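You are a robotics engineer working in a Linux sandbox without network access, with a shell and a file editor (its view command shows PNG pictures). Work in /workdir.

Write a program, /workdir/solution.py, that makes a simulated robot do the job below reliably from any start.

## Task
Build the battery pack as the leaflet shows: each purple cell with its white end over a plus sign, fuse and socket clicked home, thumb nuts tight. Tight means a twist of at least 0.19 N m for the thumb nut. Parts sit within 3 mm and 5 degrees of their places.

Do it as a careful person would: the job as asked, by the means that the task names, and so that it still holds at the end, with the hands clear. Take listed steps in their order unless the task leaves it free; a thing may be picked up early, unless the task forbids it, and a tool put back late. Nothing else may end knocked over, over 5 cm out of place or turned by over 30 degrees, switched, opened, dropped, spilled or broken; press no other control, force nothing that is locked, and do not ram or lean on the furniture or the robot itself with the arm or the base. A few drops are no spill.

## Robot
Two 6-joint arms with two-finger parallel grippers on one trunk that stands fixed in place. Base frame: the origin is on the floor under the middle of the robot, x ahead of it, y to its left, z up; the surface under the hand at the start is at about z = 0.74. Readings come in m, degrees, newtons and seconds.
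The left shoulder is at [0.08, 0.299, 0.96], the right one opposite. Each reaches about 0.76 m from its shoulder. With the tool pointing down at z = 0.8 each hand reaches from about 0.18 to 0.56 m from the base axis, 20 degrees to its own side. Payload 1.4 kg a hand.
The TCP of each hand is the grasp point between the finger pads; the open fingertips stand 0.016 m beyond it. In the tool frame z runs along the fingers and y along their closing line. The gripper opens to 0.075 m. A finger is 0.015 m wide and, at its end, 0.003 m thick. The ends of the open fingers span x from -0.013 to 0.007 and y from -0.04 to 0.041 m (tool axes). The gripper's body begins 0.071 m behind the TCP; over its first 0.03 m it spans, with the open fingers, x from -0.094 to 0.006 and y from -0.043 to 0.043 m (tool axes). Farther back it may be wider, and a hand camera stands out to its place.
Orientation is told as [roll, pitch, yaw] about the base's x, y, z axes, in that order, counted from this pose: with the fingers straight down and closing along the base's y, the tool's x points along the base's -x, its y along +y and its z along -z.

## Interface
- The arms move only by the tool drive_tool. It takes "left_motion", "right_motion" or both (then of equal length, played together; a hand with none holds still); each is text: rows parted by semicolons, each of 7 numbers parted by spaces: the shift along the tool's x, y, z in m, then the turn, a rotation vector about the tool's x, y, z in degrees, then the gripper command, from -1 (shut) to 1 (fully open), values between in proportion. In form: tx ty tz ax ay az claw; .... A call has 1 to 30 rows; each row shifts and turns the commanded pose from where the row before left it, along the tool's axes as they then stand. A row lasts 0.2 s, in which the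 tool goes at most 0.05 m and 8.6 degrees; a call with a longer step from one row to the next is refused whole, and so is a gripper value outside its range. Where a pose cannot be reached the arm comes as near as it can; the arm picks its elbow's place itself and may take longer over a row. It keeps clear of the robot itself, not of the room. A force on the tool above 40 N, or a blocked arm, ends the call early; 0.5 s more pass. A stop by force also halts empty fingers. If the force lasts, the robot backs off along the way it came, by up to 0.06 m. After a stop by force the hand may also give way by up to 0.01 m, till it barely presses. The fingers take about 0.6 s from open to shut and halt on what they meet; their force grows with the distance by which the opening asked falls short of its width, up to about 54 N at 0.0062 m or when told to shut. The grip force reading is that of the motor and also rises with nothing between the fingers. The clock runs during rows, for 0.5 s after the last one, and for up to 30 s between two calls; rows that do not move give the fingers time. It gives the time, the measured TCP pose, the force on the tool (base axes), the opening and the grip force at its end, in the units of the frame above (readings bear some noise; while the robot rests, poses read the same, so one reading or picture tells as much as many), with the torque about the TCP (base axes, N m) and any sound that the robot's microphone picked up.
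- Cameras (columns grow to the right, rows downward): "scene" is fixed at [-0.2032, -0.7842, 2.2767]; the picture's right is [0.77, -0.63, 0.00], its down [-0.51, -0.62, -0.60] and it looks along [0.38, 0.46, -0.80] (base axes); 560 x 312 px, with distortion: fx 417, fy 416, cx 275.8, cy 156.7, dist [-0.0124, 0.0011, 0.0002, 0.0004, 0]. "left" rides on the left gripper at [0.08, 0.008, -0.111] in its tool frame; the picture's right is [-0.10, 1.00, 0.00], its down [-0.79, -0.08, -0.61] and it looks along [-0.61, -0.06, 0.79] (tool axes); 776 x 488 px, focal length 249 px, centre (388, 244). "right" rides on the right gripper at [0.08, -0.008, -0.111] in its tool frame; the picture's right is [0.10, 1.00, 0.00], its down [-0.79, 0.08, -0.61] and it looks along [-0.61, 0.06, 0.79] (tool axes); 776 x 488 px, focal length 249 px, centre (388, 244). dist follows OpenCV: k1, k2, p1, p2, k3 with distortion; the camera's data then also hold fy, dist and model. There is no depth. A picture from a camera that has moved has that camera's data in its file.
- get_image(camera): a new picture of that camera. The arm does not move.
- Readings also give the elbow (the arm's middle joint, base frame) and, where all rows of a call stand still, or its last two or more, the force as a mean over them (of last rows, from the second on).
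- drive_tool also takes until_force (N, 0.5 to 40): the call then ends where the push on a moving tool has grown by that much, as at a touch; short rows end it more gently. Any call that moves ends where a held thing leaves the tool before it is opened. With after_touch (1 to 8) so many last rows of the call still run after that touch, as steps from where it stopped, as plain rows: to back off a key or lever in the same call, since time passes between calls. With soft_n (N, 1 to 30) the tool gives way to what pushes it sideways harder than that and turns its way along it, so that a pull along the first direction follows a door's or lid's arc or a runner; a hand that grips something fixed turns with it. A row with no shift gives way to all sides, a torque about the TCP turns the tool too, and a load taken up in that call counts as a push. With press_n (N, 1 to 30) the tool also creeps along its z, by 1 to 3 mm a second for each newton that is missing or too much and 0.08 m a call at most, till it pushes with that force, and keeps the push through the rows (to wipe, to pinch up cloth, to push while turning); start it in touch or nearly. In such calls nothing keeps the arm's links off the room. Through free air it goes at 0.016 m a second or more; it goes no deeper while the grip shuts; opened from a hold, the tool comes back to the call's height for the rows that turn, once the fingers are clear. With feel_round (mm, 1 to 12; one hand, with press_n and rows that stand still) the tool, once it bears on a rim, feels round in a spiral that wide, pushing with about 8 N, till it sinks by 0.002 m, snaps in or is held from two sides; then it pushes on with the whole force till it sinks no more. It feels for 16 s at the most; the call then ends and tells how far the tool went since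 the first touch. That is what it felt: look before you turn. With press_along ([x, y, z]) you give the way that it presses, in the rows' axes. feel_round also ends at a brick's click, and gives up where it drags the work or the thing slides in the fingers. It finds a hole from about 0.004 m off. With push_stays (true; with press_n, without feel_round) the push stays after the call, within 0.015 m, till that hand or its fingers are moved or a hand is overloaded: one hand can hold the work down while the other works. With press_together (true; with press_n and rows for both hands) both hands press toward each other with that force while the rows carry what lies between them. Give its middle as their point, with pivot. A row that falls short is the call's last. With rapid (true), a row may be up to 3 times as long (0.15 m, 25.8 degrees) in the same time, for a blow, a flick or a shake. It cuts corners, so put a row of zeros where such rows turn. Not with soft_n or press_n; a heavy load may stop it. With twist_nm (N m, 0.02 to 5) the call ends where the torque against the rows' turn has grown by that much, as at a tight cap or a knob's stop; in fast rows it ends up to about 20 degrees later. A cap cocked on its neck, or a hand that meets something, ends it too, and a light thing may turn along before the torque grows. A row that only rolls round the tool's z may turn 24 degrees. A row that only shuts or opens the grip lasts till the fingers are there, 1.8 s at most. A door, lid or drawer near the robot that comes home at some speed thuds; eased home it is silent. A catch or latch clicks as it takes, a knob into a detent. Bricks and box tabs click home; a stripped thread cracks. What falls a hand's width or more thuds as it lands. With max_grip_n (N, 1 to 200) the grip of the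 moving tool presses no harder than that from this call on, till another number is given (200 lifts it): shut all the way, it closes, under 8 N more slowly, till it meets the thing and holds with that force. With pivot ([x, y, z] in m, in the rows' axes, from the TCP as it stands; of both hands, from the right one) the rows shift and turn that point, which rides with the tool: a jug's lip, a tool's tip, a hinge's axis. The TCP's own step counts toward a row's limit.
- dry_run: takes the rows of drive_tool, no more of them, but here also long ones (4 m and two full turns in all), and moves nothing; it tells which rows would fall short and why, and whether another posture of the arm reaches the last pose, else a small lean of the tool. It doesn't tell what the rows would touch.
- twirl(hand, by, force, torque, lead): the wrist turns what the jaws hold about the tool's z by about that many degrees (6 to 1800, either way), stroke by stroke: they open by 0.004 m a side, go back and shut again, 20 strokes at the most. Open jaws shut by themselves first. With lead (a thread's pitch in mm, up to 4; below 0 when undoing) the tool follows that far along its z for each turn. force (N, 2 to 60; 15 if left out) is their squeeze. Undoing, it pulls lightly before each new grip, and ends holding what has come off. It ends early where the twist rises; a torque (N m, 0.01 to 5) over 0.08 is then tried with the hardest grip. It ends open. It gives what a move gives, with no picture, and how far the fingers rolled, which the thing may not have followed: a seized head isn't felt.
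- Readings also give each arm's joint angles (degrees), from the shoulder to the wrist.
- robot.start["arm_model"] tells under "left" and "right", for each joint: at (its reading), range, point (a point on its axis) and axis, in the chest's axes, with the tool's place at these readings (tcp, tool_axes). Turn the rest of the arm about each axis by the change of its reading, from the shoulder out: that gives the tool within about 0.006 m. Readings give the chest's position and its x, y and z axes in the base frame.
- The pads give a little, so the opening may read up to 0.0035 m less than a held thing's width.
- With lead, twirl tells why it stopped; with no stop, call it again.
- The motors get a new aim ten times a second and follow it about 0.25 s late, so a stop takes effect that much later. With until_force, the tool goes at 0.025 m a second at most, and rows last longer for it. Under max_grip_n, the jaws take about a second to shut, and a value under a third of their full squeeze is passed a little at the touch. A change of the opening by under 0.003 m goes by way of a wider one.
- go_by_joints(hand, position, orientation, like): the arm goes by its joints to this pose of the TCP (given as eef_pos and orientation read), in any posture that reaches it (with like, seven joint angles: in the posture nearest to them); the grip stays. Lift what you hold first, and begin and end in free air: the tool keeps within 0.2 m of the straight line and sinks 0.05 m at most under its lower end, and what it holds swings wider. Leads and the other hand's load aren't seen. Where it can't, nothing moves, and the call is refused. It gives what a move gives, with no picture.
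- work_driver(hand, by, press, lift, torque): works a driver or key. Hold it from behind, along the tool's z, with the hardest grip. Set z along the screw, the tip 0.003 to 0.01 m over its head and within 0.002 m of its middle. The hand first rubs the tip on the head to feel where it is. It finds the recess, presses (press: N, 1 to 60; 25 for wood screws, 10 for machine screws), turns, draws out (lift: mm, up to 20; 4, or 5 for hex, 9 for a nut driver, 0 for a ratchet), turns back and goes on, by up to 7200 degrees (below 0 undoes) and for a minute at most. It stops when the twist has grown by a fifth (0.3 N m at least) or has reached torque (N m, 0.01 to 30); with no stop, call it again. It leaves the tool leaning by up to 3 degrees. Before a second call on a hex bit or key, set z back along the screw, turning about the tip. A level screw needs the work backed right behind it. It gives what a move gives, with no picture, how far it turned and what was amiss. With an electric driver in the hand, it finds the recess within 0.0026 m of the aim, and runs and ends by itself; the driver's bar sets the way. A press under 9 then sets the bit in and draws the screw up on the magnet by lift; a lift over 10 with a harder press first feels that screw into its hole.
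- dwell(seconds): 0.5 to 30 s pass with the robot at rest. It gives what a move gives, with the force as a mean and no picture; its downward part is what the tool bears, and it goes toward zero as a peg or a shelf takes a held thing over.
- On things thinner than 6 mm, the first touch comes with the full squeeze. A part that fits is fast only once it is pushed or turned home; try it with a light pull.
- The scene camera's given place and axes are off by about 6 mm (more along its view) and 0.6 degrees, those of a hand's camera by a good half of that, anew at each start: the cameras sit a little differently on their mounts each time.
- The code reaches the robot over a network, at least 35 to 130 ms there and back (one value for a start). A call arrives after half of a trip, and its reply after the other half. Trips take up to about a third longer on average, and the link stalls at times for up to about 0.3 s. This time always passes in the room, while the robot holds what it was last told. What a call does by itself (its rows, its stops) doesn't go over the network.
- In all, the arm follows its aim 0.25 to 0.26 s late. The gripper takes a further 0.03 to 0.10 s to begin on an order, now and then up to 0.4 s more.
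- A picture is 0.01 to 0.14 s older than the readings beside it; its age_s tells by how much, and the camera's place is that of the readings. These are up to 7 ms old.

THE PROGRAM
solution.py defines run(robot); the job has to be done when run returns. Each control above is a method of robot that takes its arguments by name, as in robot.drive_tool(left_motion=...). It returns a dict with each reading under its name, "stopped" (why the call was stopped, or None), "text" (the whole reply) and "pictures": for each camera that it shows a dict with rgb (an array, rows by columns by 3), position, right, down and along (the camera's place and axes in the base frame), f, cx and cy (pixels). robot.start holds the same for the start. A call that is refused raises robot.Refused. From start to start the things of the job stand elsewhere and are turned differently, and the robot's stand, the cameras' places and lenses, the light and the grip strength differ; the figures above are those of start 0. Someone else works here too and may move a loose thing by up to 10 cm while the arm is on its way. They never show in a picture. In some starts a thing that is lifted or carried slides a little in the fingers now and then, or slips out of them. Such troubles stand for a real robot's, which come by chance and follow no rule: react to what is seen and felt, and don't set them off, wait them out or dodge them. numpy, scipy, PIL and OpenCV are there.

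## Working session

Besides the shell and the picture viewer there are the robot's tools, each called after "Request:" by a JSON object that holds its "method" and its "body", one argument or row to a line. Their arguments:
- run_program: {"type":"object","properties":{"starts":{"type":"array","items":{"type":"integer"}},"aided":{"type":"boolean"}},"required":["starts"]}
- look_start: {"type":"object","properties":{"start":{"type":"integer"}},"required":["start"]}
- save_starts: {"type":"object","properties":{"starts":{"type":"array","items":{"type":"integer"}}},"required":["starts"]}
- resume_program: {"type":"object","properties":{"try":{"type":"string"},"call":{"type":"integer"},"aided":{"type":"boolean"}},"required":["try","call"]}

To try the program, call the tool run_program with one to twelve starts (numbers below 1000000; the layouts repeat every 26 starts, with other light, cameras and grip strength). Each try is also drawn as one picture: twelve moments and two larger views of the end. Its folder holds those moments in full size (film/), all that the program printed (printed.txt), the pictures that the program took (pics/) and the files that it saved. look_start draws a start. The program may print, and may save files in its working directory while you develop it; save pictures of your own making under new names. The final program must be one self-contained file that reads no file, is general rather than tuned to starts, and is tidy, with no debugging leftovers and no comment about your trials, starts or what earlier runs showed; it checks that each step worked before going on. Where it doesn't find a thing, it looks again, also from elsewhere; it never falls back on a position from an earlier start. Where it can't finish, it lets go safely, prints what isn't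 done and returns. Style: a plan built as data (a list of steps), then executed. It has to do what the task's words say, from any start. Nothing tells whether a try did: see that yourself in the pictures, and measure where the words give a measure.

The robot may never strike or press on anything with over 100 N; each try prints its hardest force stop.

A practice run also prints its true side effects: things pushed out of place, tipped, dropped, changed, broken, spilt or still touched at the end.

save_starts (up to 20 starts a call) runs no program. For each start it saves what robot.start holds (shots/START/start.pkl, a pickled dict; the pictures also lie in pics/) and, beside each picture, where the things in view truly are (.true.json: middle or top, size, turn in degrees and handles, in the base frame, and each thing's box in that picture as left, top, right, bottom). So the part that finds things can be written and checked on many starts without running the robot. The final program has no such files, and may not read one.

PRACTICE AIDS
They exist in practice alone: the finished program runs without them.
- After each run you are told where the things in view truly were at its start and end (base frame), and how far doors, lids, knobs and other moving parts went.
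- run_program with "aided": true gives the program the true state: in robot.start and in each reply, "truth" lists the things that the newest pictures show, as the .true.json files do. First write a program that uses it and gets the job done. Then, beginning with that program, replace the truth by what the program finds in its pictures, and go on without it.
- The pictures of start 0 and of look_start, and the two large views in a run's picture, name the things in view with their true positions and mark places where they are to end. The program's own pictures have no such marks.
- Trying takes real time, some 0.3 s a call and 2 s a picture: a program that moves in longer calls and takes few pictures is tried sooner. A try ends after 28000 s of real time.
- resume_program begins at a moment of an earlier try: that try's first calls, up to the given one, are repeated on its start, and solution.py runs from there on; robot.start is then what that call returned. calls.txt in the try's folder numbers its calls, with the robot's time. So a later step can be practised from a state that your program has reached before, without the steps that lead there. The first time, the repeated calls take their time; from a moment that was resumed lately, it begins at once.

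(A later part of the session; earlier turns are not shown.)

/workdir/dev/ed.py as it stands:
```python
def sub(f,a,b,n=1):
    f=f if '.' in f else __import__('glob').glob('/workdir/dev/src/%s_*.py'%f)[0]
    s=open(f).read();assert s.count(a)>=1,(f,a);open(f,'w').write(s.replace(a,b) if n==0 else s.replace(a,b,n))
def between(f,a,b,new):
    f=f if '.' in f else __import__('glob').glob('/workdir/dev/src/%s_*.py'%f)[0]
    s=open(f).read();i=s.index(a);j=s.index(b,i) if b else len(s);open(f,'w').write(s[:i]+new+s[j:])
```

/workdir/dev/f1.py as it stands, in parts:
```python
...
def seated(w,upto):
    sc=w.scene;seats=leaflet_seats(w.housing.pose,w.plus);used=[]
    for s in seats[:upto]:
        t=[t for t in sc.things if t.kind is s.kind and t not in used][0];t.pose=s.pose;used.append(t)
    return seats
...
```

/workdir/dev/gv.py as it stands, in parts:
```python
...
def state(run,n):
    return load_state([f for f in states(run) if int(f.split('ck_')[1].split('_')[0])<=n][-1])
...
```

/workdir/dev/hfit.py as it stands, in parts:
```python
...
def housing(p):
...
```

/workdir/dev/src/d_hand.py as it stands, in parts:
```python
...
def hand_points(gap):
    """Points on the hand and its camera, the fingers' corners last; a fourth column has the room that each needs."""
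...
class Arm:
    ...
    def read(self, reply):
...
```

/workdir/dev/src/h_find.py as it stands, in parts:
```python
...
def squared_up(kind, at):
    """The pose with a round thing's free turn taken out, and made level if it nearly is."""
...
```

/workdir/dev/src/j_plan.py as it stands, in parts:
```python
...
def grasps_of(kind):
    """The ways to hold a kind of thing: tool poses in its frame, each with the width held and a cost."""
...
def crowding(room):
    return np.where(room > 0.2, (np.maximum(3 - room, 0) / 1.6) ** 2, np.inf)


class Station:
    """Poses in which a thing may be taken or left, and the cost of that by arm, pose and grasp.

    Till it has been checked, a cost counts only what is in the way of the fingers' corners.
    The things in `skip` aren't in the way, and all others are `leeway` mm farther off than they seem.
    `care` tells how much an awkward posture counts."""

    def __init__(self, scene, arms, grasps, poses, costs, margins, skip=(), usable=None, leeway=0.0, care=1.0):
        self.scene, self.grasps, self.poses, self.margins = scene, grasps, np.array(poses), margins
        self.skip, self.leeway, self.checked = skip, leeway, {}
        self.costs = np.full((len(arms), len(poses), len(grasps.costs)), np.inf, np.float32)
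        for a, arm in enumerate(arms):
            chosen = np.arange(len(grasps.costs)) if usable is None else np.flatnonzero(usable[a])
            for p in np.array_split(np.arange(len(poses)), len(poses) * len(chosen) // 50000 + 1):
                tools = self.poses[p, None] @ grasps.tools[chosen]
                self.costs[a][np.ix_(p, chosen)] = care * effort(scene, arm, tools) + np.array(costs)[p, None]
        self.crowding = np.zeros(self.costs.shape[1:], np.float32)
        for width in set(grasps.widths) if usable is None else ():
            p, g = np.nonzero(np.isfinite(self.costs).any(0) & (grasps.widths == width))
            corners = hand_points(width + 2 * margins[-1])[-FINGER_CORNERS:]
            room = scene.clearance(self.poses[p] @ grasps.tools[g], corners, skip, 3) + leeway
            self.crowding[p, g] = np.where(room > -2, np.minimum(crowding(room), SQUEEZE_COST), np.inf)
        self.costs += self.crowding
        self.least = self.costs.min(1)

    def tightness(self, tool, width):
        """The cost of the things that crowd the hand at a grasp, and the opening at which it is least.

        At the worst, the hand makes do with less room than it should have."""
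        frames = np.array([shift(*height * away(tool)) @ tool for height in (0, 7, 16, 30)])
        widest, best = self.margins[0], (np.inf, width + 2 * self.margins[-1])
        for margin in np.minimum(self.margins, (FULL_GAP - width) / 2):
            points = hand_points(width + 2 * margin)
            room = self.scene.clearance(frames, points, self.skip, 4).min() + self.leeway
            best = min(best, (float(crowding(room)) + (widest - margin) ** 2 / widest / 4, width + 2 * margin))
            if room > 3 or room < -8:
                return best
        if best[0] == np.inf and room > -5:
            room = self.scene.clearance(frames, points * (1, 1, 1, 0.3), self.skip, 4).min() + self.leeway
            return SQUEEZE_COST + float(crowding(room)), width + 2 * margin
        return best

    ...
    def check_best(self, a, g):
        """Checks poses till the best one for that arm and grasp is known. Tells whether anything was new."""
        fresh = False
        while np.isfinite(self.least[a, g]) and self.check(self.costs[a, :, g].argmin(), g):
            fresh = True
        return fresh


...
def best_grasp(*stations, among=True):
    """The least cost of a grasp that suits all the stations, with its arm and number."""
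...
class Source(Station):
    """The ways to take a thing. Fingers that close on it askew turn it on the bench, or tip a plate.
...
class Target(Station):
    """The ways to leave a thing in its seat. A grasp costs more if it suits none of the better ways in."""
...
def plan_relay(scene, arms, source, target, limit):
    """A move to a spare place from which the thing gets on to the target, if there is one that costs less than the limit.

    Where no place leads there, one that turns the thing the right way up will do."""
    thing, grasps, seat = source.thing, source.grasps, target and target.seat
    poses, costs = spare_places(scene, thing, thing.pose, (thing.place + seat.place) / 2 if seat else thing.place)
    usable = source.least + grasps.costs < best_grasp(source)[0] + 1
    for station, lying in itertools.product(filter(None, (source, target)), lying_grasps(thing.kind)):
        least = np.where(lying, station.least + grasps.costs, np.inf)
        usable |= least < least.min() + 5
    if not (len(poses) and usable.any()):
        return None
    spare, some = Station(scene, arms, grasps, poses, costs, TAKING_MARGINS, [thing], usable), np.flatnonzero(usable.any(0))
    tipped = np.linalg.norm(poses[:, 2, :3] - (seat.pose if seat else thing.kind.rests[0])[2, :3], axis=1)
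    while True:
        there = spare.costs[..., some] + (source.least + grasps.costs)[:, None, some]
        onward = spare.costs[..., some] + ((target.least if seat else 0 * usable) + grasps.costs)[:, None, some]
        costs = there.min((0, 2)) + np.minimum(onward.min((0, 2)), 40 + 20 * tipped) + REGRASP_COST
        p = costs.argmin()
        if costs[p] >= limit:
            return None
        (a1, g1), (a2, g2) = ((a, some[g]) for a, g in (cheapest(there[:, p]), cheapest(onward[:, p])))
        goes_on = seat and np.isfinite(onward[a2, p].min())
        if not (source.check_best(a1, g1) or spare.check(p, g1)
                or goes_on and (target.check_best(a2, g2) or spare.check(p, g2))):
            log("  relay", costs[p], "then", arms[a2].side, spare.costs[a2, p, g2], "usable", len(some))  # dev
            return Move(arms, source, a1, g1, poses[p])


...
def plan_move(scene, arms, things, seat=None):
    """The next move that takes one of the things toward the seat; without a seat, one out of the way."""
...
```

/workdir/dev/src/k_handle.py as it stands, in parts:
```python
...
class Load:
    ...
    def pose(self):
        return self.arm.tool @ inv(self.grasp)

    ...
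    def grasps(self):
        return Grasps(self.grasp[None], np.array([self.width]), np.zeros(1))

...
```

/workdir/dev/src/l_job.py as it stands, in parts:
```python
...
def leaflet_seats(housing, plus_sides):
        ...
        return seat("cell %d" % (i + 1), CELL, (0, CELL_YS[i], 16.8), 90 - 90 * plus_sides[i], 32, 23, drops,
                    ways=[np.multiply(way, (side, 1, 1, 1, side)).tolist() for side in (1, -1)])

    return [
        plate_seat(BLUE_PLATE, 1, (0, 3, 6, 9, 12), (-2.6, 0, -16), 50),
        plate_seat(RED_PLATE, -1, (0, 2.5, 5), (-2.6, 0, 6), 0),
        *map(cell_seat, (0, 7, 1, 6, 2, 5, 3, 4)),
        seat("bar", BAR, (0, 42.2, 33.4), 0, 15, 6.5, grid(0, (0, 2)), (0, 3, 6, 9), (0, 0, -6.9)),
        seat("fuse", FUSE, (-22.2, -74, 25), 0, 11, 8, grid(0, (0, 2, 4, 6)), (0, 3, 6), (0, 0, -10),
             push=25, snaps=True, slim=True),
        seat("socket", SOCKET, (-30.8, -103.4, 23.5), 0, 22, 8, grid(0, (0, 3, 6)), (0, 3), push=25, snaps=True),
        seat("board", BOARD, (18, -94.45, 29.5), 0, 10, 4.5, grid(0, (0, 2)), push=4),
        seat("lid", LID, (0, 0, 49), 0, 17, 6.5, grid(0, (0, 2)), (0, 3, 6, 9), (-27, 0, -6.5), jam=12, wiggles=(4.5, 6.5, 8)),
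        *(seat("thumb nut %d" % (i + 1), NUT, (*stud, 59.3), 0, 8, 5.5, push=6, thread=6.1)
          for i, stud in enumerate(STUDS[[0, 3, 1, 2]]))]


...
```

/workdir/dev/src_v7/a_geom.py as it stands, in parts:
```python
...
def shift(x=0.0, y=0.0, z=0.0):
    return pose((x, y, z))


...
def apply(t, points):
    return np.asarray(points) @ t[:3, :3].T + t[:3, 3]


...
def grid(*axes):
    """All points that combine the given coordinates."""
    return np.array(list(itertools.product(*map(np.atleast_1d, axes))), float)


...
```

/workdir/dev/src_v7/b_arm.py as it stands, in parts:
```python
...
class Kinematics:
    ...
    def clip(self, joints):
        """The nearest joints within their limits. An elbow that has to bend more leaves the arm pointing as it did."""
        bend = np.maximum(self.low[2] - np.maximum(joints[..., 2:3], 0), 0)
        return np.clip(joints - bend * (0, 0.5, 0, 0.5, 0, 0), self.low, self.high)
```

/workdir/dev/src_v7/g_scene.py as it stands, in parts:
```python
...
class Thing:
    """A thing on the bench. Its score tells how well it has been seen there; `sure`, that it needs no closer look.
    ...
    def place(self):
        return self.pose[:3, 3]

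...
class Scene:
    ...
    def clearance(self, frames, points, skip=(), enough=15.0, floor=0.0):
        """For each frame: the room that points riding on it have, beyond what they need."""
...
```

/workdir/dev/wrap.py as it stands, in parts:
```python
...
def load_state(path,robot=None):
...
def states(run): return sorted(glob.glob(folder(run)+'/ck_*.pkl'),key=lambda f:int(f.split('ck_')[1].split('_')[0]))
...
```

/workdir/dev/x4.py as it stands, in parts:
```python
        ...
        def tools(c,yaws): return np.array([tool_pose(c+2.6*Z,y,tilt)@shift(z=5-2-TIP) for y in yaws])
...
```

```bash
cd /workdir/dev; cat > f2.py <<'E'
from f1 import *
w=state('038_start7',100);sc=w.scene;seats=seated(w,11);seat=seats[11];G=grasps_of(FUSE)
f=[t for t in sc.things if t.kind is FUSE]
flat=shift(300,-300,0)@FUSE.all_rests[0]@FUSE.twins
for g in np.flatnonzero((G.widths>20)&(G.widths<28)):
    z=G.tools[g][:3,2];tilt=np.degrees(np.arccos(-z[2]))
    if not 33<tilt<62: continue
    for k,at in enumerate(seat.pose@FUSE.twins):
        tool=at@G.tools[g]
        if tool[1,2]<0: continue
        hp=hand_points(26.2+14)
        pick=max((apply(fl@G.tools[g],hp[:,:3])[:,2]-hp[:,3]).min() for fl in flat)
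        if pick<0.2: continue
        print('RES',round(tilt),'wedge '+('down' if tool[2,0]>0 else 'up  '),'tip',(G.tools[g]@[0,0,TIP,1])[1:3].round(1),'c%.1f'%G.costs[g],'pick %.1f'%pick,'shut',[round(float(sc.clearance(shift(z=d)@tool,hand_points(26.2),f,6).min()),1) for d in(0,2,4,6)],'open',[round(float(sc.clearance(shift(z=d)@tool,hand_points(34.2),f,6).min()),1) for d in(0,2,4,6)])
E
python f2.py 2>&1 | grep -E "RES|Error|Trace|line" | sort; cat src/g_scene.py | sed -n 1,140p
```

```text
RES 40 wedge down tip [-0.9  4.3] c0.1 pick 0.5 shut [-9.7, -7.7, -6.0, -4.4] open [-9.7, -7.7, -6.0, -4.4]
RES 40 wedge down tip [-0.9  7.3] c0.2 pick 0.5 shut [-6.7, -5.4, -3.4, -1.4] open [-6.7, -5.4, -3.4, -1.4]
RES 40 wedge down tip [-2.   5.6] c0.9 pick 1.6 shut [-8.4, -7.1, -5.1, -3.1] open [-8.4, -7.1, -5.1, -3.1]
RES 40 wedge down tip [-2.   8.6] c1.0 pick 1.6 shut [-6.1, -4.1, -2.1, -0.1] open [-6.1, -4.1, -2.1, -0.1]
RES 40 wedge down tip [0.9 4.3] c0.1 pick 0.5 shut [-9.7, -7.7, -6.0, -4.4] open [-9.7, -7.7, -6.0, -4.4]
RES 40 wedge down tip [0.9 7.3] c0.2 pick 0.5 shut [-6.7, -5.4, -3.4, -1.4] open [-6.7, -5.4, -3.4, -1.4]
RES 40 wedge down tip [2.  5.6] c0.9 pick 1.6 shut [-8.4, -7.1, -5.1, -3.1] open [-8.4, -7.1, -5.1, -3.1]
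RES 40 wedge down tip [2.  8.6] c1.0 pick 1.6 shut [-6.1, -4.1, -2.1, -0.1] open [-6.1, -4.1, -2.1, -0.1]
RES 45 wedge down tip [-0.7  5.7] c0.9 pick 0.7 shut [-14.1, -12.2, -10.2, -8.2] open [-14.1, -12.2, -10.2, -8.2]
RES 45 wedge down tip [-0.7  8.7] c1.0 pick 0.7 shut [-11.2, -9.2, -7.2, -5.2] open [-11.2, -9.2, -7.2, -5.2]
RES 45 wedge down tip [-1.   4.5] c0.1 pick 1.0 shut [-14.4, -13.4, -11.4, -9.4] open [-14.4, -13.4, -11.4, -9.4]
RES 45 wedge down tip [-1.   7.5] c0.2 pick 1.0 shut [-12.4, -10.4, -8.4, -6.4] open [-12.4, -10.4, -8.4, -6.4]
RES 45 wedge down tip [-2.2  5.7] c0.9 pick 2.2 shut [-14.2, -12.2, -10.2, -8.2] open [-14.2, -12.2, -10.2, -8.2]
RES 45 wedge down tip [-2.2  8.7] c1.0 pick 2.2 shut [-11.2, -9.2, -7.2, -5.2] open [-11.2, -9.2, -7.2, -5.2]
RES 45 wedge down tip [0.7 5.7] c0.9 pick 0.7 shut [-14.1, -12.2, -10.2, -8.2] open [-14.1, -12.2, -10.2, -8.2]
RES 45 wedge down tip [0.7 8.7] c1.0 pick 0.7 shut [-11.2, -9.2, -7.2, -5.2] open [-11.2, -9.2, -7.2, -5.2]
RES 45 wedge down tip [1.  4.5] c0.1 pick 1.0 shut [-14.4, -13.4, -11.4, -9.4] open [-14.4, -13.4, -11.4, -9.4]
RES 45 wedge down tip [1.  7.5] c0.2 pick 1.0 shut [-12.4, -10.4, -8.4, -6.4] open [-12.4, -10.4, -8.4, -6.4]
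RES 45 wedge down tip [2.2 5.7] c0.9 pick 2.2 shut [-14.2, -12.2, -10.2, -8.2] open [-14.2, -12.2, -10.2, -8.2]
RES 45 wedge down tip [2.2 8.7] c1.0 pick 2.2 shut [-11.2, -9.2, -7.2, -5.2] open [-11.2, -9.2, -7.2, -5.2]
RES 50 wedge down tip [-0.6  5.5] c0.9 pick 0.9 shut [-13.7, -13.7, -13.7, -13.7] open [-13.7, -13.7, -13.7, -13.7]
RES 50 wedge down tip [-0.6  8.5] c1.0 pick 0.9 shut [-13.7, -13.7, -13.3, -11.3] open [-13.7, -13.7, -13.3, -11.3]
RES 50 wedge down tip [-0.8  4.4] c0.1 pick 1.1 shut [-13.9, -13.9, -13.9, -13.9] open [-13.9, -13.9, -13.9, -13.9]
RES 50 wedge down tip [-0.8  7.4] c0.2 pick 1.1 shut [-13.9, -13.9, -13.9, -12.4] open [-13.9, -13.9, -13.9, -12.4]
RES 50 wedge down tip [-2.1  5.5] c0.9 pick 2.4 shut [-15.2, -15.2, -15.2, -14.3] open [-15.2, -15.2, -15.2, -14.3]
RES 50 wedge down tip [-2.1  8.5] c1.0 pick 2.4 shut [-15.2, -15.2, -13.3, -11.3] open [-15.2, -15.2, -13.3, -11.3]
RES 50 wedge down tip [0.6 5.5] c0.9 pick 0.9 shut [-13.7, -13.7, -13.7, -13.7] open [-13.7, -13.7, -13.7, -13.7]
RES 50 wedge down tip [0.6 8.5] c1.0 pick 0.9 shut [-13.7, -13.7, -13.3, -11.3] open [-13.7, -13.7, -13.3, -11.3]
RES 50 wedge down tip [0.8 4.4] c0.1 pick 1.1 shut [-13.9, -13.9, -13.9, -13.9] open [-13.9, -13.9, -13.9, -13.9]
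RES 50 wedge down tip [0.8 7.4] c0.2 pick 1.1 shut [-13.9, -13.9, -13.9, -12.4] open [-13.9, -13.9, -13.9, -12.4]
RES 50 wedge down tip [2.1 5.5] c0.9 pick 2.4 shut [-15.2, -15.2, -15.2, -14.3] open [-15.2, -15.2, -15.2, -14.3]
RES 50 wedge down tip [2.1 8.5] c1.0 pick 2.4 shut [-15.2, -15.2, -13.3, -11.3] open [-15.2, -15.2, -13.3, -11.3]
RES 55 wedge down tip [-0.4  5.3] c0.9 pick 1.1 shut [-7.9, -5.9, -3.9, -12.6] open [-7.9, -5.9, -3.9, -12.6]
RES 55 wedge down tip [-0.4  8.3] c1.0 pick 1.1 shut [-4.9, -12.6, -12.6, -12.6] open [-4.9, -12.6, -12.6, -12.6]
RES 55 wedge down tip [-0.5  4.3] c0.1 pick 1.2 shut [-8.9, -6.9, -4.9, -12.7] open [-8.9, -6.9, -4.9, -12.7]
RES 55 wedge down tip [-0.5  7.3] c0.2 pick 1.2 shut [-5.9, -3.9, -12.7, -12.7] open [-5.9, -3.9, -12.7, -12.7]
RES 55 wedge down tip [-1.9  5.3] c0.9 pick 2.6 shut [-7.9, -5.9, -3.9, -14.1] open [-7.9, -5.9, -3.9, -14.1]
RES 55 wedge down tip [-1.9  8.3] c1.0 pick 2.6 shut [-4.9, -14.1, -14.1, -14.1] open [-4.9, -14.1, -14.1, -14.1]
RES 55 wedge down tip [0.4 5.3] c0.9 pick 1.1 shut [-7.9, -5.9, -3.9, -12.6] open [-7.9, -5.9, -3.9, -12.6]
RES 55 wedge down tip [0.4 8.3] c1.0 pick 1.1 shut [-4.9, -12.6, -12.6, -12.6] open [-4.9, -12.6, -12.6, -12.6]
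RES 55 wedge down tip [0.5 4.3] c0.1 pick 1.2 shut [-8.9, -6.9, -4.9, -12.7] open [-8.9, -6.9, -4.9, -12.7]
RES 55 wedge down tip [0.5 7.3] c0.2 pick 1.2 shut [-5.9, -3.9, -12.7, -12.7] open [-5.9, -3.9, -12.7, -12.7]
RES 55 wedge down tip [1.9 5.3] c0.9 pick 2.6 shut [-7.9, -5.9, -3.9, -14.1] open [-7.9, -5.9, -3.9, -14.1]
RES 55 wedge down tip [1.9 8.3] c1.0 pick 2.6 shut [-4.9, -14.1, -14.1, -14.1] open [-4.9, -14.1, -14.1, -14.1]
RES 55 wedge up   tip [-0.4  5.3] c0.9 pick 1.3 shut [0.5, 1.2, 1.5, 2.4] open [-1.2, -1.1, -0.3, 1.7]
RES 55 wedge up   tip [-0.4  8.3] c1.0 pick 1.3 shut [1.3, 2.2, 2.7, 4.7] open [-1.1, 0.7, 2.7, 4.7]
RES 55 wedge up   tip [-0.5  4.3] c0.1 pick 1.4 shut [0.4, 0.9, 1.3, 2.3] open [-1.2, -1.2, -1.1, 0.8]
RES 55 wedge up   tip [-0.5  7.3] c0.2 pick 1.4 shut [1.2, 1.5, 2.4, 3.8] open [-1.1, -0.2, 1.8, 3.8]
RES 55 wedge up   tip [-1.9  5.3] c0.9 pick 2.8 shut [0.5, 1.2, 1.5, 2.4] open [-1.2, -1.1, -0.3, 1.7]
RES 55 wedge up   tip [-1.9  8.3] c1.0 pick 2.8 shut [1.3, 2.2, 2.7, 4.7] open [-1.1, 0.7, 2.7, 4.7]
RES 55 wedge up   tip [0.4 5.3] c0.9 pick 1.3 shut [0.5, 1.2, 1.5, 2.4] open [-1.2, -1.1, -0.3, 1.7]
RES 55 wedge up   tip [0.4 8.3] c1.0 pick 1.3 shut [1.3, 2.2, 2.7, 4.7] open [-1.1, 0.7, 2.7, 4.7]
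RES 55 wedge up   tip [0.5 4.3] c0.1 pick 1.4 shut [0.4, 0.9, 1.3, 2.3] open [-1.2, -1.2, -1.1, 0.8]
RES 55 wedge up   tip [0.5 7.3] c0.2 pick 1.4 shut [1.2, 1.5, 2.4, 3.8] open [-1.1, -0.2, 1.8, 3.8]
RES 55 wedge up   tip [1.9 5.3] c0.9 pick 2.8 shut [0.5, 1.2, 1.5, 2.4] open [-1.2, -1.1, -0.3, 1.7]
RES 55 wedge up   tip [1.9 8.3] c1.0 pick 2.8 shut [1.3, 2.2, 2.7, 4.7] open [-1.1, 0.7, 2.7, 4.7]
RES 60 wedge down tip [-0.2  4.3] c0.1 pick 1.3 shut [-18.8, -16.8, -14.8, -12.8] open [-18.8, -16.8, -14.8, -12.8]
RES 60 wedge down tip [-0.2  5.1] c0.9 pick 1.3 shut [-18.0, -16.0, -14.0, -12.0] open [-18.0, -16.0, -14.0, -12.0]
RES 60 wedge down tip [-0.2  7.3] c0.2 pick 1.3 shut [-15.8, -13.8, -11.8, -9.8] open [-15.8, -13.8, -11.8, -9.8]
RES 60 wedge down tip [-0.2  8.1] c1.0 pick 1.3 shut [-15.0, -13.0, -11.0, -9.0] open [-15.0, -13.0, -11.0, -9.0]
RES 60 wedge down tip [-1.7  5.1] c0.9 pick 2.8 shut [-18.0, -16.0, -14.0, -12.0] open [-18.0, -16.0, -14.0, -12.0]
RES 60 wedge down tip [-1.7  8.1] c1.0 pick 2.8 shut [-15.0, -13.0, -11.0, -9.0] open [-15.0, -13.0, -11.0, -9.0]
RES 60 wedge down tip [0.2 4.3] c0.1 pick 1.3 shut [-18.8, -16.8, -14.8, -12.8] open [-18.8, -16.8, -14.8, -12.8]
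RES 60 wedge down tip [0.2 5.1] c0.9 pick 1.3 shut [-18.0, -16.0, -14.0, -12.0] open [-18.0, -16.0, -14.0, -12.0]
RES 60 wedge down tip [0.2 7.3] c0.2 pick 1.3 shut [-15.8, -13.8, -11.8, -9.8] open [-15.8, -13.8, -11.8, -9.8]
RES 60 wedge down tip [0.2 8.1] c1.0 pick 1.3 shut [-15.0, -13.0, -11.0, -9.0] open [-15.0, -13.0, -11.0, -9.0]
RES 60 wedge down tip [1.7 5.1] c0.9 pick 2.8 shut [-18.0, -16.0, -14.0, -12.0] open [-18.0, -16.0, -14.0, -12.0]
RES 60 wedge down tip [1.7 8.1] c1.0 pick 2.8 shut [-15.0, -13.0, -11.0, -9.0] open [-15.0, -13.0, -11.0, -9.0]
RES 60 wedge up   tip [-0.2  4.3] c0.1 pick 1.5 shut [-1.2, -1.2, -1.2, 0.7] open [-1.2, -1.2, -1.2, 0.4]
RES 60 wedge up   tip [-0.2  5.1] c0.9 pick 1.5 shut [-1.2, -1.2, -0.4, 1.6] open [-1.2, -1.2, -0.7, 1.3]
RES 60 wedge up   tip [-0.2  7.3] c0.2 pick 1.5 shut [-1.2, -0.3, 1.7, 3.4] open [-1.2, -0.6, 1.4, 3.4]
RES 60 wedge up   tip [-0.2  8.1] c1.0 pick 1.5 shut [-1.2, 0.6, 2.6, 4.3] open [-1.2, 0.3, 2.3, 4.3]
RES 60 wedge up   tip [-1.7  5.1] c0.9 pick 3.0 shut [-2.6, -2.4, -0.4, 1.6] open [-2.6, -2.4, -0.7, 1.3]
RES 60 wedge up   tip [-1.7  8.1] c1.0 pick 3.0 shut [-1.4, 0.6, 2.6, 4.3] open [-1.4, 0.3, 2.3, 4.3]
RES 60 wedge up   tip [0.2 4.3] c0.1 pick 1.5 shut [-1.2, -1.2, -1.2, 0.7] open [-1.2, -1.2, -1.2, 0.4]
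RES 60 wedge up   tip [0.2 5.1] c0.9 pick 1.5 shut [-1.2, -1.2, -0.4, 1.6] open [-1.2, -1.2, -0.7, 1.3]
RES 60 wedge up   tip [0.2 7.3] c0.2 pick 1.5 shut [-1.2, -0.3, 1.7, 3.4] open [-1.2, -0.6, 1.4, 3.4]
RES 60 wedge up   tip [0.2 8.1] c1.0 pick 1.5 shut [-1.2, 0.6, 2.6, 4.3] open [-1.2, 0.3, 2.3, 4.3]
RES 60 wedge up   tip [1.7 5.1] c0.9 pick 3.0 shut [-2.6, -2.4, -0.4, 1.6] open [-2.6, -2.4, -0.7, 1.3]
RES 60 wedge up   tip [1.7 8.1] c1.0 pick 3.0 shut [-1.4, 0.6, 2.6, 4.3] open [-1.4, 0.3, 2.3, 4.3]
from f_calib import *  # dev

# ---------------------------------------------------------------- the scene and ways through it

# The hands keep ahead of the robot's trunk and shoulders, and of the plate of its stand, which juts out over the bench.
STAND_X, STAND_UNDERSIDE, STAND_TOP, TRUNK_X = 166.0, 50.0, 128.0, 100.0
SHOULDER_X, SHOULDER_Y, SHOULDER_Z, SHOULDER_RADIUS = 60.0, 299.0, 262.0, 80.0
WHOLE_BENCH = (130, -750), (800, 520)
TALLEST_PART = 42.0
BERTH = 12.0
# The end of the wrist's motor, which sticks out ahead of the wrist.
MOTOR_REACH, MOTOR_RADIUS = 62.0, 38.0


def behind_stand(eyes, places):
    """How far each line of sight passes behind the front edge of the stand's plate."""
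    share = np.clip((STAND_TOP - places[..., 2]) / np.maximum(eyes[..., 2] - places[..., 2], 1), 0, 1)
    return STAND_X - places[..., 0] - share * (eyes[..., 0] - places[..., 0])


def off_stand(ahead, high):
    """How far points are clear of the stand's plate."""
    return np.maximum(ahead - STAND_X, np.maximum(high - STAND_TOP, STAND_UNDERSIDE - high))


def stand_room(arm, joints):
    """How far the hand is clear of the stand's plate by the readings; the robot halts by these."""
    tools = arm.model.forward(joints)
    return off_stand(*(tools[..., i, :3] @ HAND_HULL.T + tools[..., i, 3:] for i in (0, 2))).min(-1)


class Thing:
    """A thing on the bench. Its score tells how well it has been seen there; `sure`, that it needs no closer look.

    `tried` lists the tool poses with which it was to be taken so far."""

    def __init__(self, kind, at):
        self.kind, self.pose, self.score, self.sure, self.failures, self.tried = kind, at, 0.0, False, 0, []

    @property
    def place(self):
        return self.pose[:3, 3]

    def bounds(self):
        middle = apply(self.pose, self.kind.body.bounds.mean(0))
        half = np.abs(self.pose[:3, :3]) @ self.kind.size / 2
        return middle - half, middle + half

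    def distance(self, points):
        return self.kind.body.distance(apply(inv(self.pose), points))


class Scene:
    """What stands on the bench: things of known shape, and a map of the heights of all else.

    No route is lower than `cruise`, which is raised when an arm has met something on its way."""

    def __init__(self):
        self.things, self.area, self.corner, self.cruise = [], None, None, 0.0
        self.heights, self.wide_heights, self.bare = None, None, None

    def chart(self, views, least_height):
        """Maps the bench's edges, the tall things that stand around, and how far it is bare round each spot, parts aside."""
        def square(cells):
            return np.ones((cells, cells), np.uint8)

        overhead = Overhead(views, *WHOLE_BENCH, 5.0)
        heights = np.full((len(overhead.x), len(overhead.y)), 300, np.float32)
        for level, view in itertools.product((160, 120, 90, 60, 30, 0), views):
            bench = (overhead.layer(view, level) == BENCH).astype(np.uint8)
            heights[cv2.morphologyEx(bench, cv2.MORPH_OPEN, square(5)) > 0] = level
        heights[overhead.share((BLACK, PURPLE), 0) > 0.6] = 0
        bare = (overhead.share((BENCH,), 0) > 0.6).astype(np.uint8)
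        wide = cv2.morphologyEx(bare, cv2.MORPH_OPEN, square(4))
        front, left = np.flatnonzero(wide.sum(1) > 15)[0], np.flatnonzero(wide.sum(0) > 8)[-1]
        heights[:front + 8], heights[:, left - 6:] = 0, 0
        for thing in self.things:
            cells = np.column_stack(overhead.cells(apply(thing.pose, thing.kind.body.corners))[::-1])
            outline = cv2.convexHull(cells.astype(np.int32))
            cv2.fillConvexPoly(heights, outline, 0)
            if thing.kind.holds and not self.ground(thing.place):
                cv2.polylines(cv2.fillConvexPoly(bare, outline, 1), [outline], True, 1, 4)
        heights = cv2.morphologyEx(heights * (heights > 60), cv2.MORPH_OPEN, square(11))
        self.heights = np.maximum(cv2.morphologyEx(heights, cv2.MORPH_CLOSE, square(13)), least_height)
        self.wide_heights = cv2.dilate(self.heights, cv2.getStructuringElement(cv2.MORPH_ELLIPSE, (15, 15)))
        self.bare = overhead.step * cv2.distanceTransform(np.pad(bare[1:-1, 1:-1], 1), cv2.DIST_L2, 3)
        self.area, self.corner = Overhead([], *WHOLE_BENCH, overhead.step), (overhead.x[front], overhead.y[left])

    def around(self, place, reach, skip=()):
        """The shapes and poses of the things near a place."""
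        return [(thing.kind.shape, thing.pose) for thing in self.things
                if thing not in skip and thing.kind not in (MAT, TRAY)
                and np.linalg.norm(np.clip(place, *thing.bounds()) - place) < reach]

    def behind(self, thing, place, reach):
        """The same, for the things that may hide a thing at that place or show round it. The lid veils them all."""
        return [] if thing.kind is LID else self.around(place, reach, [thing])

    def on_bench(self, place):
        return (place[..., 0] > self.corner[0]) & (place[..., 1] < self.corner[1])

    def is_tall(self, place):
        return self.heights[self.area.cells(place)] > 60

    def wrist_room(self, arm, joints):
        """How far the wrist's motor stays above the tall things."""
        if not self.area:
            return np.full(joints.shape[:-1], np.inf)
        end = (arm.base @ arm.model.frames(joints)[4] @ (-MOTOR_REACH, 0, 0, 1))[..., :3]
        return end[..., 2] - MOTOR_RADIUS - self.wide_heights[self.area.cells(end)]

    def ground(self, place):
        """The height of the bench, or of the mat or tray on it."""
        return max([0.0] + [thing.kind.body.solids[0].corners[:, 2].max() for thing in self.things
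                            if thing.kind in (MAT, TRAY) and thing.distance([[*place[:2], thing.place[2] + 2]])[0] < 0])

    def clearance(self, frames, points, skip=(), enough=15.0, floor=0.0):
        """For each frame: the room that points riding on it have, beyond what they need."""
        frames = np.reshape(frames, (-1, 4, 4))
        world = (points[:, :3] @ frames[:, :3, :3].transpose(0, 2, 1) + frames[:, None, :3, 3]).astype(np.float32)
        ahead, high = world[..., 0], world[..., 2]
        room = np.minimum(off_stand(ahead, high), np.minimum(high - floor, ahead - TRUNK_X))
        shoulder = np.hypot(ahead - SHOULDER_X, np.abs(world[..., 1]) - SHOULDER_Y) - SHOULDER_RADIUS
        room = np.minimum(room, np.maximum(shoulder, high - SHOULDER_Z))
        if self.area:
            room = np.minimum(room, high - self.heights[self.area.cells(world)])
        room = (room - points[:, 3]).min(1, initial=enough)
        frame, point = np.nonzero((high < 75 + enough) & (room > -3)[:, None])
        world = world[frame, point]
        for thing in self.things:
            if thing not in skip:
                low, high = thing.bounds()
                near = np.flatnonzero(((world > low - enough - 8) & (world < high + enough + 8)).all(1))
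                for batch in np.array_split(near, len(near) // 4000 + 1) if len(near) else ():
                    distance = thing.distance(world[batch])
                    np.minimum.at(room, frame[batch], distance - points[point[batch], 3])
        return room

    @staticmethod
    def raised(arm, joints, height, drawn_in=0.0):
```

```bash
cd /workdir/dev; cat > e.py <<'E'
from ed import *
sub('j','''        least = np.where(lying, station.least + grasps.costs, np.inf)
        usable |= least < least.min() + 5
''','''        least = best_grasp(station, among=lying)[0]
        usable |= lying & (station.least + grasps.costs < least + 5)
''')
sub('j','''        self.skip, self.leeway, self.checked = skip, leeway, {}''','''        self.skip, self.leeway, self.care, self.checked = skip, leeway, care, {}''')
sub('j','''            return SQUEEZE_COST + float(crowding(room)), width + 2 * margin''','''            return self.care ** 2 * SQUEEZE_COST + float(crowding(room)), width + 2 * margin''')
sub('j','''`care` tells how much an awkward posture counts."""''','''`care` tells how much an awkward posture and a squeeze count."""''')
sub('l','''11, 8, grid(0, (0, 2, 4, 6)), (0, 3, 6), (0, 0, -10),''','''11, 8, grid(0, (0, 2, 4)), (0, 3, 6), (0, 0, -10),''')
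E
python e.py; cat > f3.py <<'E'
from f1 import *
key={'fuse':11,'socket':12,'board':13}[sys.argv[1]]
for run in sys.argv[2:]:
    w=load_state(states(run)[0]);sc=w.scene;w.__dict__.setdefault('plus',PLUS_SIDES)
    for t in sc.things: t.__dict__.setdefault('failures',0);t.__dict__.setdefault('tried',[])
    seats=seated(w,key);seat=seats[key];K=seat.kind
    t=[t for t in sc.things if t.kind is K][0];out=[]
    for k in range(5):
        t0=time.time();tilt=np.degrees(np.arccos(np.clip(t.pose[2,2],-1,1))).round()
        try: m=plan_move(sc,w.arms,[t],seat)
        except Trouble as e:
            out.append(str(e))
            if isinstance(e,Crowded) and t.place[0]>600: t.pose=shift(-25,12,0)@t.pose;continue
            break
        S=Source(sc,w.arms,t);a=w.arms.index(m.arm);g=int(np.abs(grasps_of(K).tools-m.grasp).sum((1,2)).argmin());S.check_best(a,g)
        s='%s t%d %s w%.0f c%.1f'%(t.place.round().astype(int).tolist(),tilt,m.arm.side[0],m.width,S.least[a,g])
        if m.spare is None:
            T=Target(sc,w.arms,grasps_of(K),seat,[t]);T.check_best(a,g);p=T.costs[a,:,g].argmin();tool=T.poses[p]@m.grasp
            s+=' => c%.1f tilt %d %s drop %d'%(T.least[a,g],np.degrees(np.arccos(-tool[2,2])).round(),'dn' if tool[2,0]>0 else 'up',round(T.poses[p][2,3]-seat.place[2]))
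        out.append(s+' %.0fs'%(time.time()-t0))
        if m.spare is None: break
        t.pose=squared_up(K,m.spare)
    print('RES',run,w.housing.place[:2].round(),' | '.join(out),flush=True)
E
(python f3.py fuse 031_start0 031_start1 031_start2 038_start3 031_start4 037_start5 030_start6 038_start7 030_start8 030_start9 031_start10 031_start12 2>&1 | grep -E "RES|Error|Trace|line " > /tmp/o1 &  python f3.py fuse 038_start14 034_start15 037_start16 033_start18 036_start19 035_start20 036_start21 036_start22 036_start23 036_start24 038_start25 2>&1 | grep -E "RES|Error|Trace|line " > /tmp/o2; wait); cat /tmp/o1 /tmp/o2
```

```text
RES 031_start0 [580.  17.] [674, -126, 4] t90 r w30 c1.7 4s | [445, -310, 4] t90 r w26 c0.6 => c10.1 tilt 55 up drop 4 4s
RES 031_start1 [570. -42.] [568, -265, 13] t99 r w26 c0.0 4s | [365, -215, 4] t90 r w26 c0.6 => c10.1 tilt 55 up drop 4 3s
RES 031_start2 [572.  16.] [558, -289, 10] t90 r w26 c0.3 5s | [445, -260, 4] t90 r w26 c0.6 => c10.5 tilt 55 up drop 4 3s
RES 038_start3 [468. -33.] [465, -320, 10] t90 r w26 c0.9 => c10.9 tilt 55 up drop 4 4s
Traceback (most recent call last):
  File "/workdir/dev/f3.py", line 6, in <module>
  File "/workdir/dev/f1.py", line 6, in seated
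IndexError: list index out of range
RES 038_start14 [ 569. -147.] no hand can take the fuse | [682, -535, 4] t90 r w30 c7.9 4s | [320, -565, 4] t90 r w26 c0.7 => c13.8 tilt 55 up drop 4 5s
RES 034_start15 [468. -84.] no hand can take the fuse
RES 037_start16 [572. -26.] [620, -322, 10] t90 r w26 c1.1 2s | [460, -285, 4] t90 r w26 c0.6 => c10.7 tilt 55 up drop 4 3s
RES 033_start18 [566. -92.] [631, -486, 10] t90 r w30 c1.1 3s | [455, -285, 4] t90 r w26 c0.6 => c9.8 tilt 55 up drop 4 4s
RES 036_start19 [471. -79.] [488, -296, 10] t90 r w26 c0.1 7s | [365, -260, 4] t90 r w26 c1.0 => c10.1 tilt 55 up drop 4 4s
RES 035_start20 [426. -29.] no hand can leave the fuse in its place
Traceback (most recent call last):
  File "/workdir/dev/f3.py", line 6, in <module>
  File "/workdir/dev/f1.py", line 6, in seated
IndexError: list index out of range
```

```bash
cd /workdir/dev; python - <<'E'
s=open('f1.py').read()
s=s.replace("t=[t for t in sc.things if t.kind is s.kind and t not in used][0];","t=([t for t in sc.things if t.kind is s.kind and t not in used]+[Thing(s.kind,s.pose)])[0];sc.things+=[t]*(t not in sc.things);")
open('f1.py','w').write(s)
s=open('f3.py').read()
s=s.replace("t=[t for t in sc.things if t.kind is K][0];out=[]","t=([t for t in sc.things if t.kind is K]+[None])[0];out=[]\n    if not t: print('RES',run,'missing');continue")
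open('f3.py','w').write(s)
E
(python f3.py fuse 031_start4 037_start5 030_start6 038_start7 030_start8 030_start9 031_start10 031_start12 2>&1 | grep -E "RES|Error|Trace|line " > /tmp/o1 &  python f3.py fuse 034_start20 036_start21 036_start22 036_start23 036_start24 038_start25 038_start13 038_start17 2>&1 | grep -E "RES|Error|Trace|line " > /tmp/o2; wait); cat /tmp/o1 /tmp/o2; awk '/===== /{on=($3=="fuse")} on' ../runs/034_start15/log.txt | grep -vE "^[0-9]+      " | cut -c1-150 | head -40
```

```text
RES 031_start4 [ 568. -122.] [603, -595, 7] t87 r w30 c1.0 3s | [350, -295, 4] t90 r w26 c0.6 => c11.0 tilt 55 up drop 4 2s
RES 037_start5 [418.  17.] [437, -274, 10] t90 r w30 c0.0 5s | [270, -175, 4] t90 r w26 c0.6 => c10.7 tilt 55 up drop 4 4s
RES 030_start6 [468.  70.] [494, -239, 10] t90 r w26 c0.7 => c9.9 tilt 55 up drop 4 3s
RES 038_start7 [ 469. -131.] [477, -485, 10] t90 r w26 c0.3 3s | [355, -395, 4] t90 r w26 c0.6 => c10.6 tilt 55 up drop 4 5s
RES 030_start8 [ 470. -188.] [485, -489, 10] t90 r w26 c0.0 6s | [345, -425, 4] t90 r w26 c0.6 => c13.6 tilt 55 up drop 4 3s
RES 030_start9 [511. -96.] [516, -396, 10] t90 r w30 c0.0 5s | [350, -285, 4] t90 r w26 c0.6 => c10.8 tilt 55 up drop 4 3s
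RES 031_start10 [527. -94.] [726, -441, 14] t95 r w8 c1.0 2s | [385, -290, 13] t90 r w8 c0.8 => c6.7 tilt 50 up drop 0 2s
RES 031_start12 [ 473. -153.] [459, -479, 10] t90 r w26 c1.0 => c13.5 tilt 60 up drop 4 3s
RES 034_start20 [426. -29.] [592, -337, 4] t90 r w26 c0.1 5s | [285, -330, 4] t90 r w26 c0.6 => c10.4 tilt 55 up drop 4 4s
RES 036_start21 [421. -92.] [449, -417, 23] t1 r w8 c0.0 => c0.0 tilt 0 dn drop 0 1s
RES 036_start22 [521. -94.] [618, -473, 10] t90 r w26 c3.6 3s | [405, -400, 4] t90 r w26 c0.6 => c10.7 tilt 55 up drop 4 3s
RES 036_start23 [570. -80.] [548, -419, 22] t2 r w8 c0.1 => c0.1 tilt 10 up drop 0 1s
RES 036_start24 [ 524. -121.] [573, -338, 14] t97 r w26 c3.0 14s | [435, -305, 4] t90 r w26 c0.6 => c10.5 tilt 55 up drop 4 4s
RES 038_start25 [ 522. -186.] [667, -581, 4] t90 r w26 c15.7 3s | [325, -450, 4] t90 r w26 c0.6 => c11.7 tilt 55 up drop 4 4s
RES 038_start13 [ 414. -193.] [462, -535, 22] t1 r w8 c0.0 => c0.0 tilt 0 dn drop 0 1s
RES 038_start17 [522.  26.] [574, -279, 22] t1 r w8 c0.1 => c0.1 tilt 10 up drop 0 1s
```

```bash
cd /workdir/dev; grep -E "=====|STUCK" ../runs/034_start15/log.txt | tail -5; cat > f4.py <<'E'
from f1 import *
w=load_state(states('034_start15')[0]);sc=w.scene
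t=[t for t in sc.things if t.kind is FUSE][0]
print('RES',(inv(w.housing.pose)@t.pose).round(2),t.score)
for th in sc.things: print('RES',th.kind.name,(inv(w.housing.pose)@th.pose)[:3,3].round())
E
python f4.py 2>&1 | grep -A3 RES | head -40; grep -h "fuse" ../shots/15/pics/*.true.json | head -3; ls ../shots/15 ../shots/15/pics; grep -n "fus" ../runs/034_start15/log.txt | head
```

```text
86 ===== near t 154 cpu 49
86 ===== blue plate t 155 cpu 49
366 STUCK the blue plate could not be put in
367 ===== end t 577 cpu 163
RES [[  -1.    -0.    -0.   -20.4]
 [  -0.    -0.     1.  -163.2]
 [  -0.     1.     0.     2.2]
 [   0.     0.     0.     1. ]] 0.42272040327398563
RES housing [ 0. -0.  0.]
RES mat [ -34. -329.   -1.]
RES bar [-178. -280.    6.]
RES lid [-183.   -6.   16.]
RES nut [ 115. -439.    4.]
RES socket [ -20. -406.   25.]
RES nut [ -67. -294.   12.]
RES cell [-60. 215.  10.]
RES nut [ -27. -343.   11.]
RES cell [-166.  390.   12.]
RES nut [ -87. -117.    5.]
RES cell [-96. 328.  10.]
RES cell [-177.  286.   10.]
RES cell [-177.  328.   10.]
RES cell [-130.  434.    6.]
RES cell [-96. 286.  11.]
RES board [  61. -409.   13.]
RES cell [-209.  199.    8.]
RES red plate [ 54. 275.  19.]
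RES blue plate [ 97. 287.  19.]
RES fuse [ -20. -163.    2.]
RES tray [-136.  307.   -1.]
RES rack [ 54. 275.  19.]
RES rack [ 97. 287.  19.]
{"time_s": 0.0, "things": [{"name": "battery cell", "centre": [0.339, 0.348, 0.749], "size": [0.018, 0.065, 0.018], "yaw": 148.0, "tilt": 158, "foot_top_z": [0.737, 0.761], "box": [489, 124, 533, 153]}, {"name": "battery cell", "centre": [0.373, 0.243, 0.753], "size": [0.018, 0.065, 0.018], "yaw": -90.0, "tilt": 0, "foot_top_z": [0.744, 0.762], "box": [435, 151, 448, 195]}, {"name": "battery cell", "centre": [0.373, 0.201, 0.753], "size": [0.018, 0.065, 0.018], "yaw": -90.0, "tilt": 0, "foot_top_z": [0.744, 0.762], "box": [407, 156, 423, 199]}, {"name": "battery cell", "centre": [0.409, 0.13, 0.753], "size": [0.018, 0.065, 0.018], "yaw": -139.0, "tilt": 9, "foot_top_z": [0.739, 0.766], "box": [361, 189, 392, 222]}, {"name": "battery cell", "centre": [0.302, 0.305, 0.754], "size": [0.018, 0.065, 0.018], "yaw": -6.0, "tilt": 10, "foot_top_z": [0.74, 0.769], "box": [459, 108, 509, 127]}, {"name": "battery cell", "centre": [0.293, 0.243, 0.753], "size": [0.018, 0.065, 0.018], "yaw": -90.0, "tilt": 0, "foot_top_z": [0.744, 0.762], "box": [431, 90, 447, 145]}, {"name": "battery cell", "centre": [0.293, 0.201, 0.753], "size": [0.018, 0.065, 0.018], "yaw": -90.0, "tilt": 0, "foot_top_z": [0.744, 0.762], "box": [400, 96, 418, 150]}, {"name": "battery cell", "centre": [0.261, 0.115, 0.749], "size": [0.018, 0.065, 0.018], "yaw": 60.0, "tilt": 0, "foot_top_z": [0.74, 0.758], "box": [332, 81, 357, 136]}, {"name": "contact plate", "centre": [0.522, 0.19, 0.761], "size": [0.179, 0.005, 0.032], "yaw": -73.0, "tilt": 0, "foot_top_z": [0.745, 0.777], "box": [375, 234, 457, 278]}, {"name": "contact plate", "centre": [0.564, 0.202, 0.761], "size": [0.179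, 0.005, 0.032], "yaw": -73.0, "tilt": 0, "foot_top_z": [0.745, 0.777], "box": [385, 253, 460, 292]}, {"name": "control board", "centre": [0.529, -0.489, 0.754], "size": [0.064, 0.038, 0.02], "yaw": 88.0, "tilt": 13, "foot_top_z": [0.74, 0.768], "box": [84, 292, 128, 310]}, {"name": "hold-down bar", "centre": [0.292, -0.361, 0.747], "size": [0.192, 0.02, 0.014], "yaw": 111.0, "tilt": 0, "foot_top_z": [0.74, 0.754], "box": [17, 150, 100, 223]}, {"name": "pack lid", "centre": [0.286, -0.089, 0.759], "size": [0.312, 0.087, 0.038], "yaw": -97.0, "tilt": 0, "foot_top_z": [0.74, 0.777], "box": [86, 117, 325, 190]}, {"name": "fuse", "centre": [0.452, -0.256, 0.761], "size": [0.009, 0.026, 0.03], "yaw": -90.0, "tilt": 5, "foot_top_z": [0.746, 0.776], "box": [167, 258, 181, 272]}, {"name": "output socket", "centre": [0.451, -0.486, 0.762], "size": [0.022, 0.016, 0.032], "yaw": -98.0, "tilt": 0, "foot_top_z": [0.746, 0.778], "box": [50, 270, 84, 288]}, {"name": "thumb nut", "centre": [0.382, -0.199, 0.747], "size": [0.026, 0.026, 0.015], "yaw": -179.0, "tilt": 0, "foot_top_z": [0.74, 0.755], "box": [176, 214, 196, 229]}]}
{"time_s": 0.0, "things": [{"name": "battery cell", "centre": [0.339, 0.348, 0.749], "size": [0.018, 0.065, 0.018], "yaw": 148.0, "tilt": 158, "foot_top_z": [0.737, 0.761]}, {"name": "battery cell", "centre": [0.373, 0.243, 0.753], "size": [0.018, 0.065, 0.018], "yaw": -90.0, "tilt": 0, "foot_top_z": [0.744, 0.762], "box": [748, 241, 776, 270]}, {"name": "battery cell", "centre": [0.373, 0.201, 0.753], "size": [0.018, 0.065, 0.018], "yaw": -90.0, "tilt": 0, "foot_top_z": [0.744, 0.762], "box": [728, 232, 776, 268]}, {"name": "battery cell", "centre": [0.409, 0.13, 0.753], "size": [0.018, 0.065, 0.018], "yaw": -139.0, "tilt": 9, "foot_top_z": [0.739, 0.766], "box":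 [672, 251, 728, 274]}, {"name": "battery cell", "centre": [0.302, 0.305, 0.754], "size": [0.018, 0.065, 0.018], "yaw": -6.0, "tilt": 10, "foot_top_z": [0.74, 0.769]}, {"name": "battery cell", "centre": [0.293, 0.243, 0.753], "size": [0.018, 0.065, 0.018], "yaw": -90.0, "tilt": 0, "foot_top_z": [0.744, 0.762]}, {"name": "battery cell", "centre": [0.293, 0.201, 0.753], "size": [0.018, 0.065, 0.018], "yaw": -90.0, "tilt": 0, "foot_top_z": [0.744, 0.762]}, {"name": "battery cell", "centre": [0.261, 0.115, 0.749], "size": [0.018, 0.065, 0.018], "yaw": 60.0, "tilt": 0, "foot_top_z": [0.74, 0.758], "box": [737, 171, 776, 202]}, {"name": "contact plate", "centre": [0.522, 0.19, 0.761], "size": [0.179, 0.005, 0.032], "yaw": -73.0, "tilt": 0, "foot_top_z": [0.745, 0.777], "box": [629, 298, 740, 324]}, {"name": "contact plate", "centre": [0.564, 0.202, 0.761], "size": [0.179, 0.005, 0.032], "yaw": -73.0, "tilt": 0, "foot_top_z": [0.745, 0.777], "box": [621, 315, 727, 337]}, {"name": "control board", "centre": [0.529, -0.489, 0.754], "size": [0.064, 0.038, 0.02], "yaw": 88.0, "tilt": 13, "foot_top_z": [0.74, 0.768], "box": [327, 278, 363, 298]}, {"name": "hold-down bar", "centre": [0.292, -0.361, 0.747], "size": [0.192, 0.02, 0.014], "yaw": 111.0, "tilt": 0, "foot_top_z": [0.74, 0.754], "box": [372, 140, 520, 193]}, {"name": "pack lid", "centre": [0.286, -0.089, 0.759], "size": [0.312, 0.087, 0.038], "yaw": -97.0, "tilt": 0, "foot_top_z": [0.74, 0.777], "box": [521, 125, 749, 230]}, {"name": "fuse", "centre": [0.452, -0.256, 0.761], "size": [0.009, 0.026, 0.03], "yaw": -90.0, "tilt": 5, "foot_top_z": [0.746, 0.776]}, {"name": "output socket", "centre": [0.451, -0.486, 0.762], "size": [0.022, 0.016, 0.032], "yaw": -98.0, "tilt": 0, "foot_top_z": [0.746, 0.778], "box": [337, 249, 354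, 271]}, {"name": "thumb nut", "centre": [0.382, -0.199, 0.747], "size": [0.026, 0.026, 0.015], "yaw": -179.0, "tilt": 0, "foot_top_z": [0.74, 0.755], "box": [519, 226, 538, 242]}]}
{"time_s": 0.0, "things": [{"name": "battery cell", "centre": [0.339, 0.348, 0.749], "size": [0.018, 0.065, 0.018], "yaw": 148.0, "tilt": 158, "foot_top_z": [0.737, 0.761], "box": [220, 98, 226, 112]}, {"name": "battery cell", "centre": [0.373, 0.243, 0.753], "size": [0.018, 0.065, 0.018], "yaw": -90.0, "tilt": 0, "foot_top_z": [0.744, 0.762], "box": [234, 112, 250, 122]}, {"name": "battery cell", "centre": [0.373, 0.201, 0.753], "size": [0.018, 0.065, 0.018], "yaw": -90.0, "tilt": 0, "foot_top_z": [0.744, 0.762], "box": [239, 119, 254, 129]}, {"name": "battery cell", "centre": [0.409, 0.13, 0.753], "size": [0.018, 0.065, 0.018], "yaw": -139.0, "tilt": 9, "foot_top_z": [0.739, 0.766], "box": [254, 127, 272, 136]}, {"name": "battery cell", "centre": [0.302, 0.305, 0.754], "size": [0.018, 0.065, 0.018], "yaw": -6.0, "tilt": 10, "foot_top_z": [0.74, 0.769], "box": [215, 108, 224, 120]}, {"name": "battery cell", "centre": [0.293, 0.243, 0.753], "size": [0.018, 0.065, 0.018], "yaw": -90.0, "tilt": 0, "foot_top_z": [0.744, 0.762], "box": [216, 120, 232, 130]}, {"name": "battery cell", "centre": [0.293, 0.201, 0.753], "size": [0.018, 0.065, 0.018], "yaw": -90.0, "tilt": 0, "foot_top_z": [0.744, 0.762], "box": [220, 126, 237, 137]}, {"name": "battery cell", "centre": [0.261, 0.115, 0.749], "size": [0.018, 0.065, 0.018], "yaw": 60.0, "tilt": 0, "foot_top_z": [0.74, 0.758], "box": [222, 148, 241, 153]}, {"name": "contact plate", "centre": [0.522, 0.19, 0.761], "size": [0.179, 0.005, 0.032], "yaw": -73.0, "tilt": 0, "foot_top_z": [0.745, 0.777], "box": [263, 97, 297, 124]}, {"name": "contact plate", "centre":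 [0.564, 0.202, 0.761], "size": [0.179, 0.005, 0.032], "yaw": -73.0, "tilt": 0, "foot_top_z": [0.745, 0.777], "box": [271, 91, 305, 117]}, {"name": "control board", "centre": [0.529, -0.489, 0.754], "size": [0.064, 0.038, 0.02], "yaw": 88.0, "tilt": 13, "foot_top_z": [0.74, 0.768], "box": [379, 233, 400, 252]}, {"name": "hold-down bar", "centre": [0.292, -0.361, 0.747], "size": [0.192, 0.02, 0.014], "yaw": 111.0, "tilt": 0, "foot_top_z": [0.74, 0.754], "box": [282, 226, 334, 266]}, {"name": "pack lid", "centre": [0.286, -0.089, 0.759], "size": [0.312, 0.087, 0.038], "yaw": -97.0, "tilt": 0, "foot_top_z": [0.74, 0.777], "box": [255, 189, 293, 225]}, {"name": "fuse", "centre": [0.452, -0.256, 0.761], "size": [0.009, 0.026, 0.03], "yaw": -90.0, "tilt": 5, "foot_top_z": [0.746, 0.776]}, {"name": "output socket", "centre": [0.451, -0.486, 0.762], "size": [0.022, 0.016, 0.032], "yaw": -98.0, "tilt": 0, "foot_top_z": [0.746, 0.778], "box": [366, 245, 376, 257]}, {"name": "thumb nut", "centre": [0.382, -0.199, 0.747], "size": [0.026, 0.026, 0.015], "yaw": -179.0, "tilt": 0, "foot_top_z": [0.74, 0.755], "box": [300, 193, 307, 200]}]}
../shots/15:
pics
start.pkl

../shots/15/pics:
000_left.json
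000_left.png
000_left.true.json
000_right.json
000_right.png
000_right.true.json
000_scene.json
000_scene.png
000_scene.true.json
2:86 found 24 hou0.00 mat0.64 bar0.77 lid0.72 nut0.89 soc0.83 nut0.82 cel0.78 nut0.75 cel0.75 nut0.74 cel0.71 cel0.71 cel0.71 cel0.69 cel0.68 boa0.68 cel0.68 red0.58 blu0.52 fus0.42 tra0.70 rac0.00 rac0.00
```

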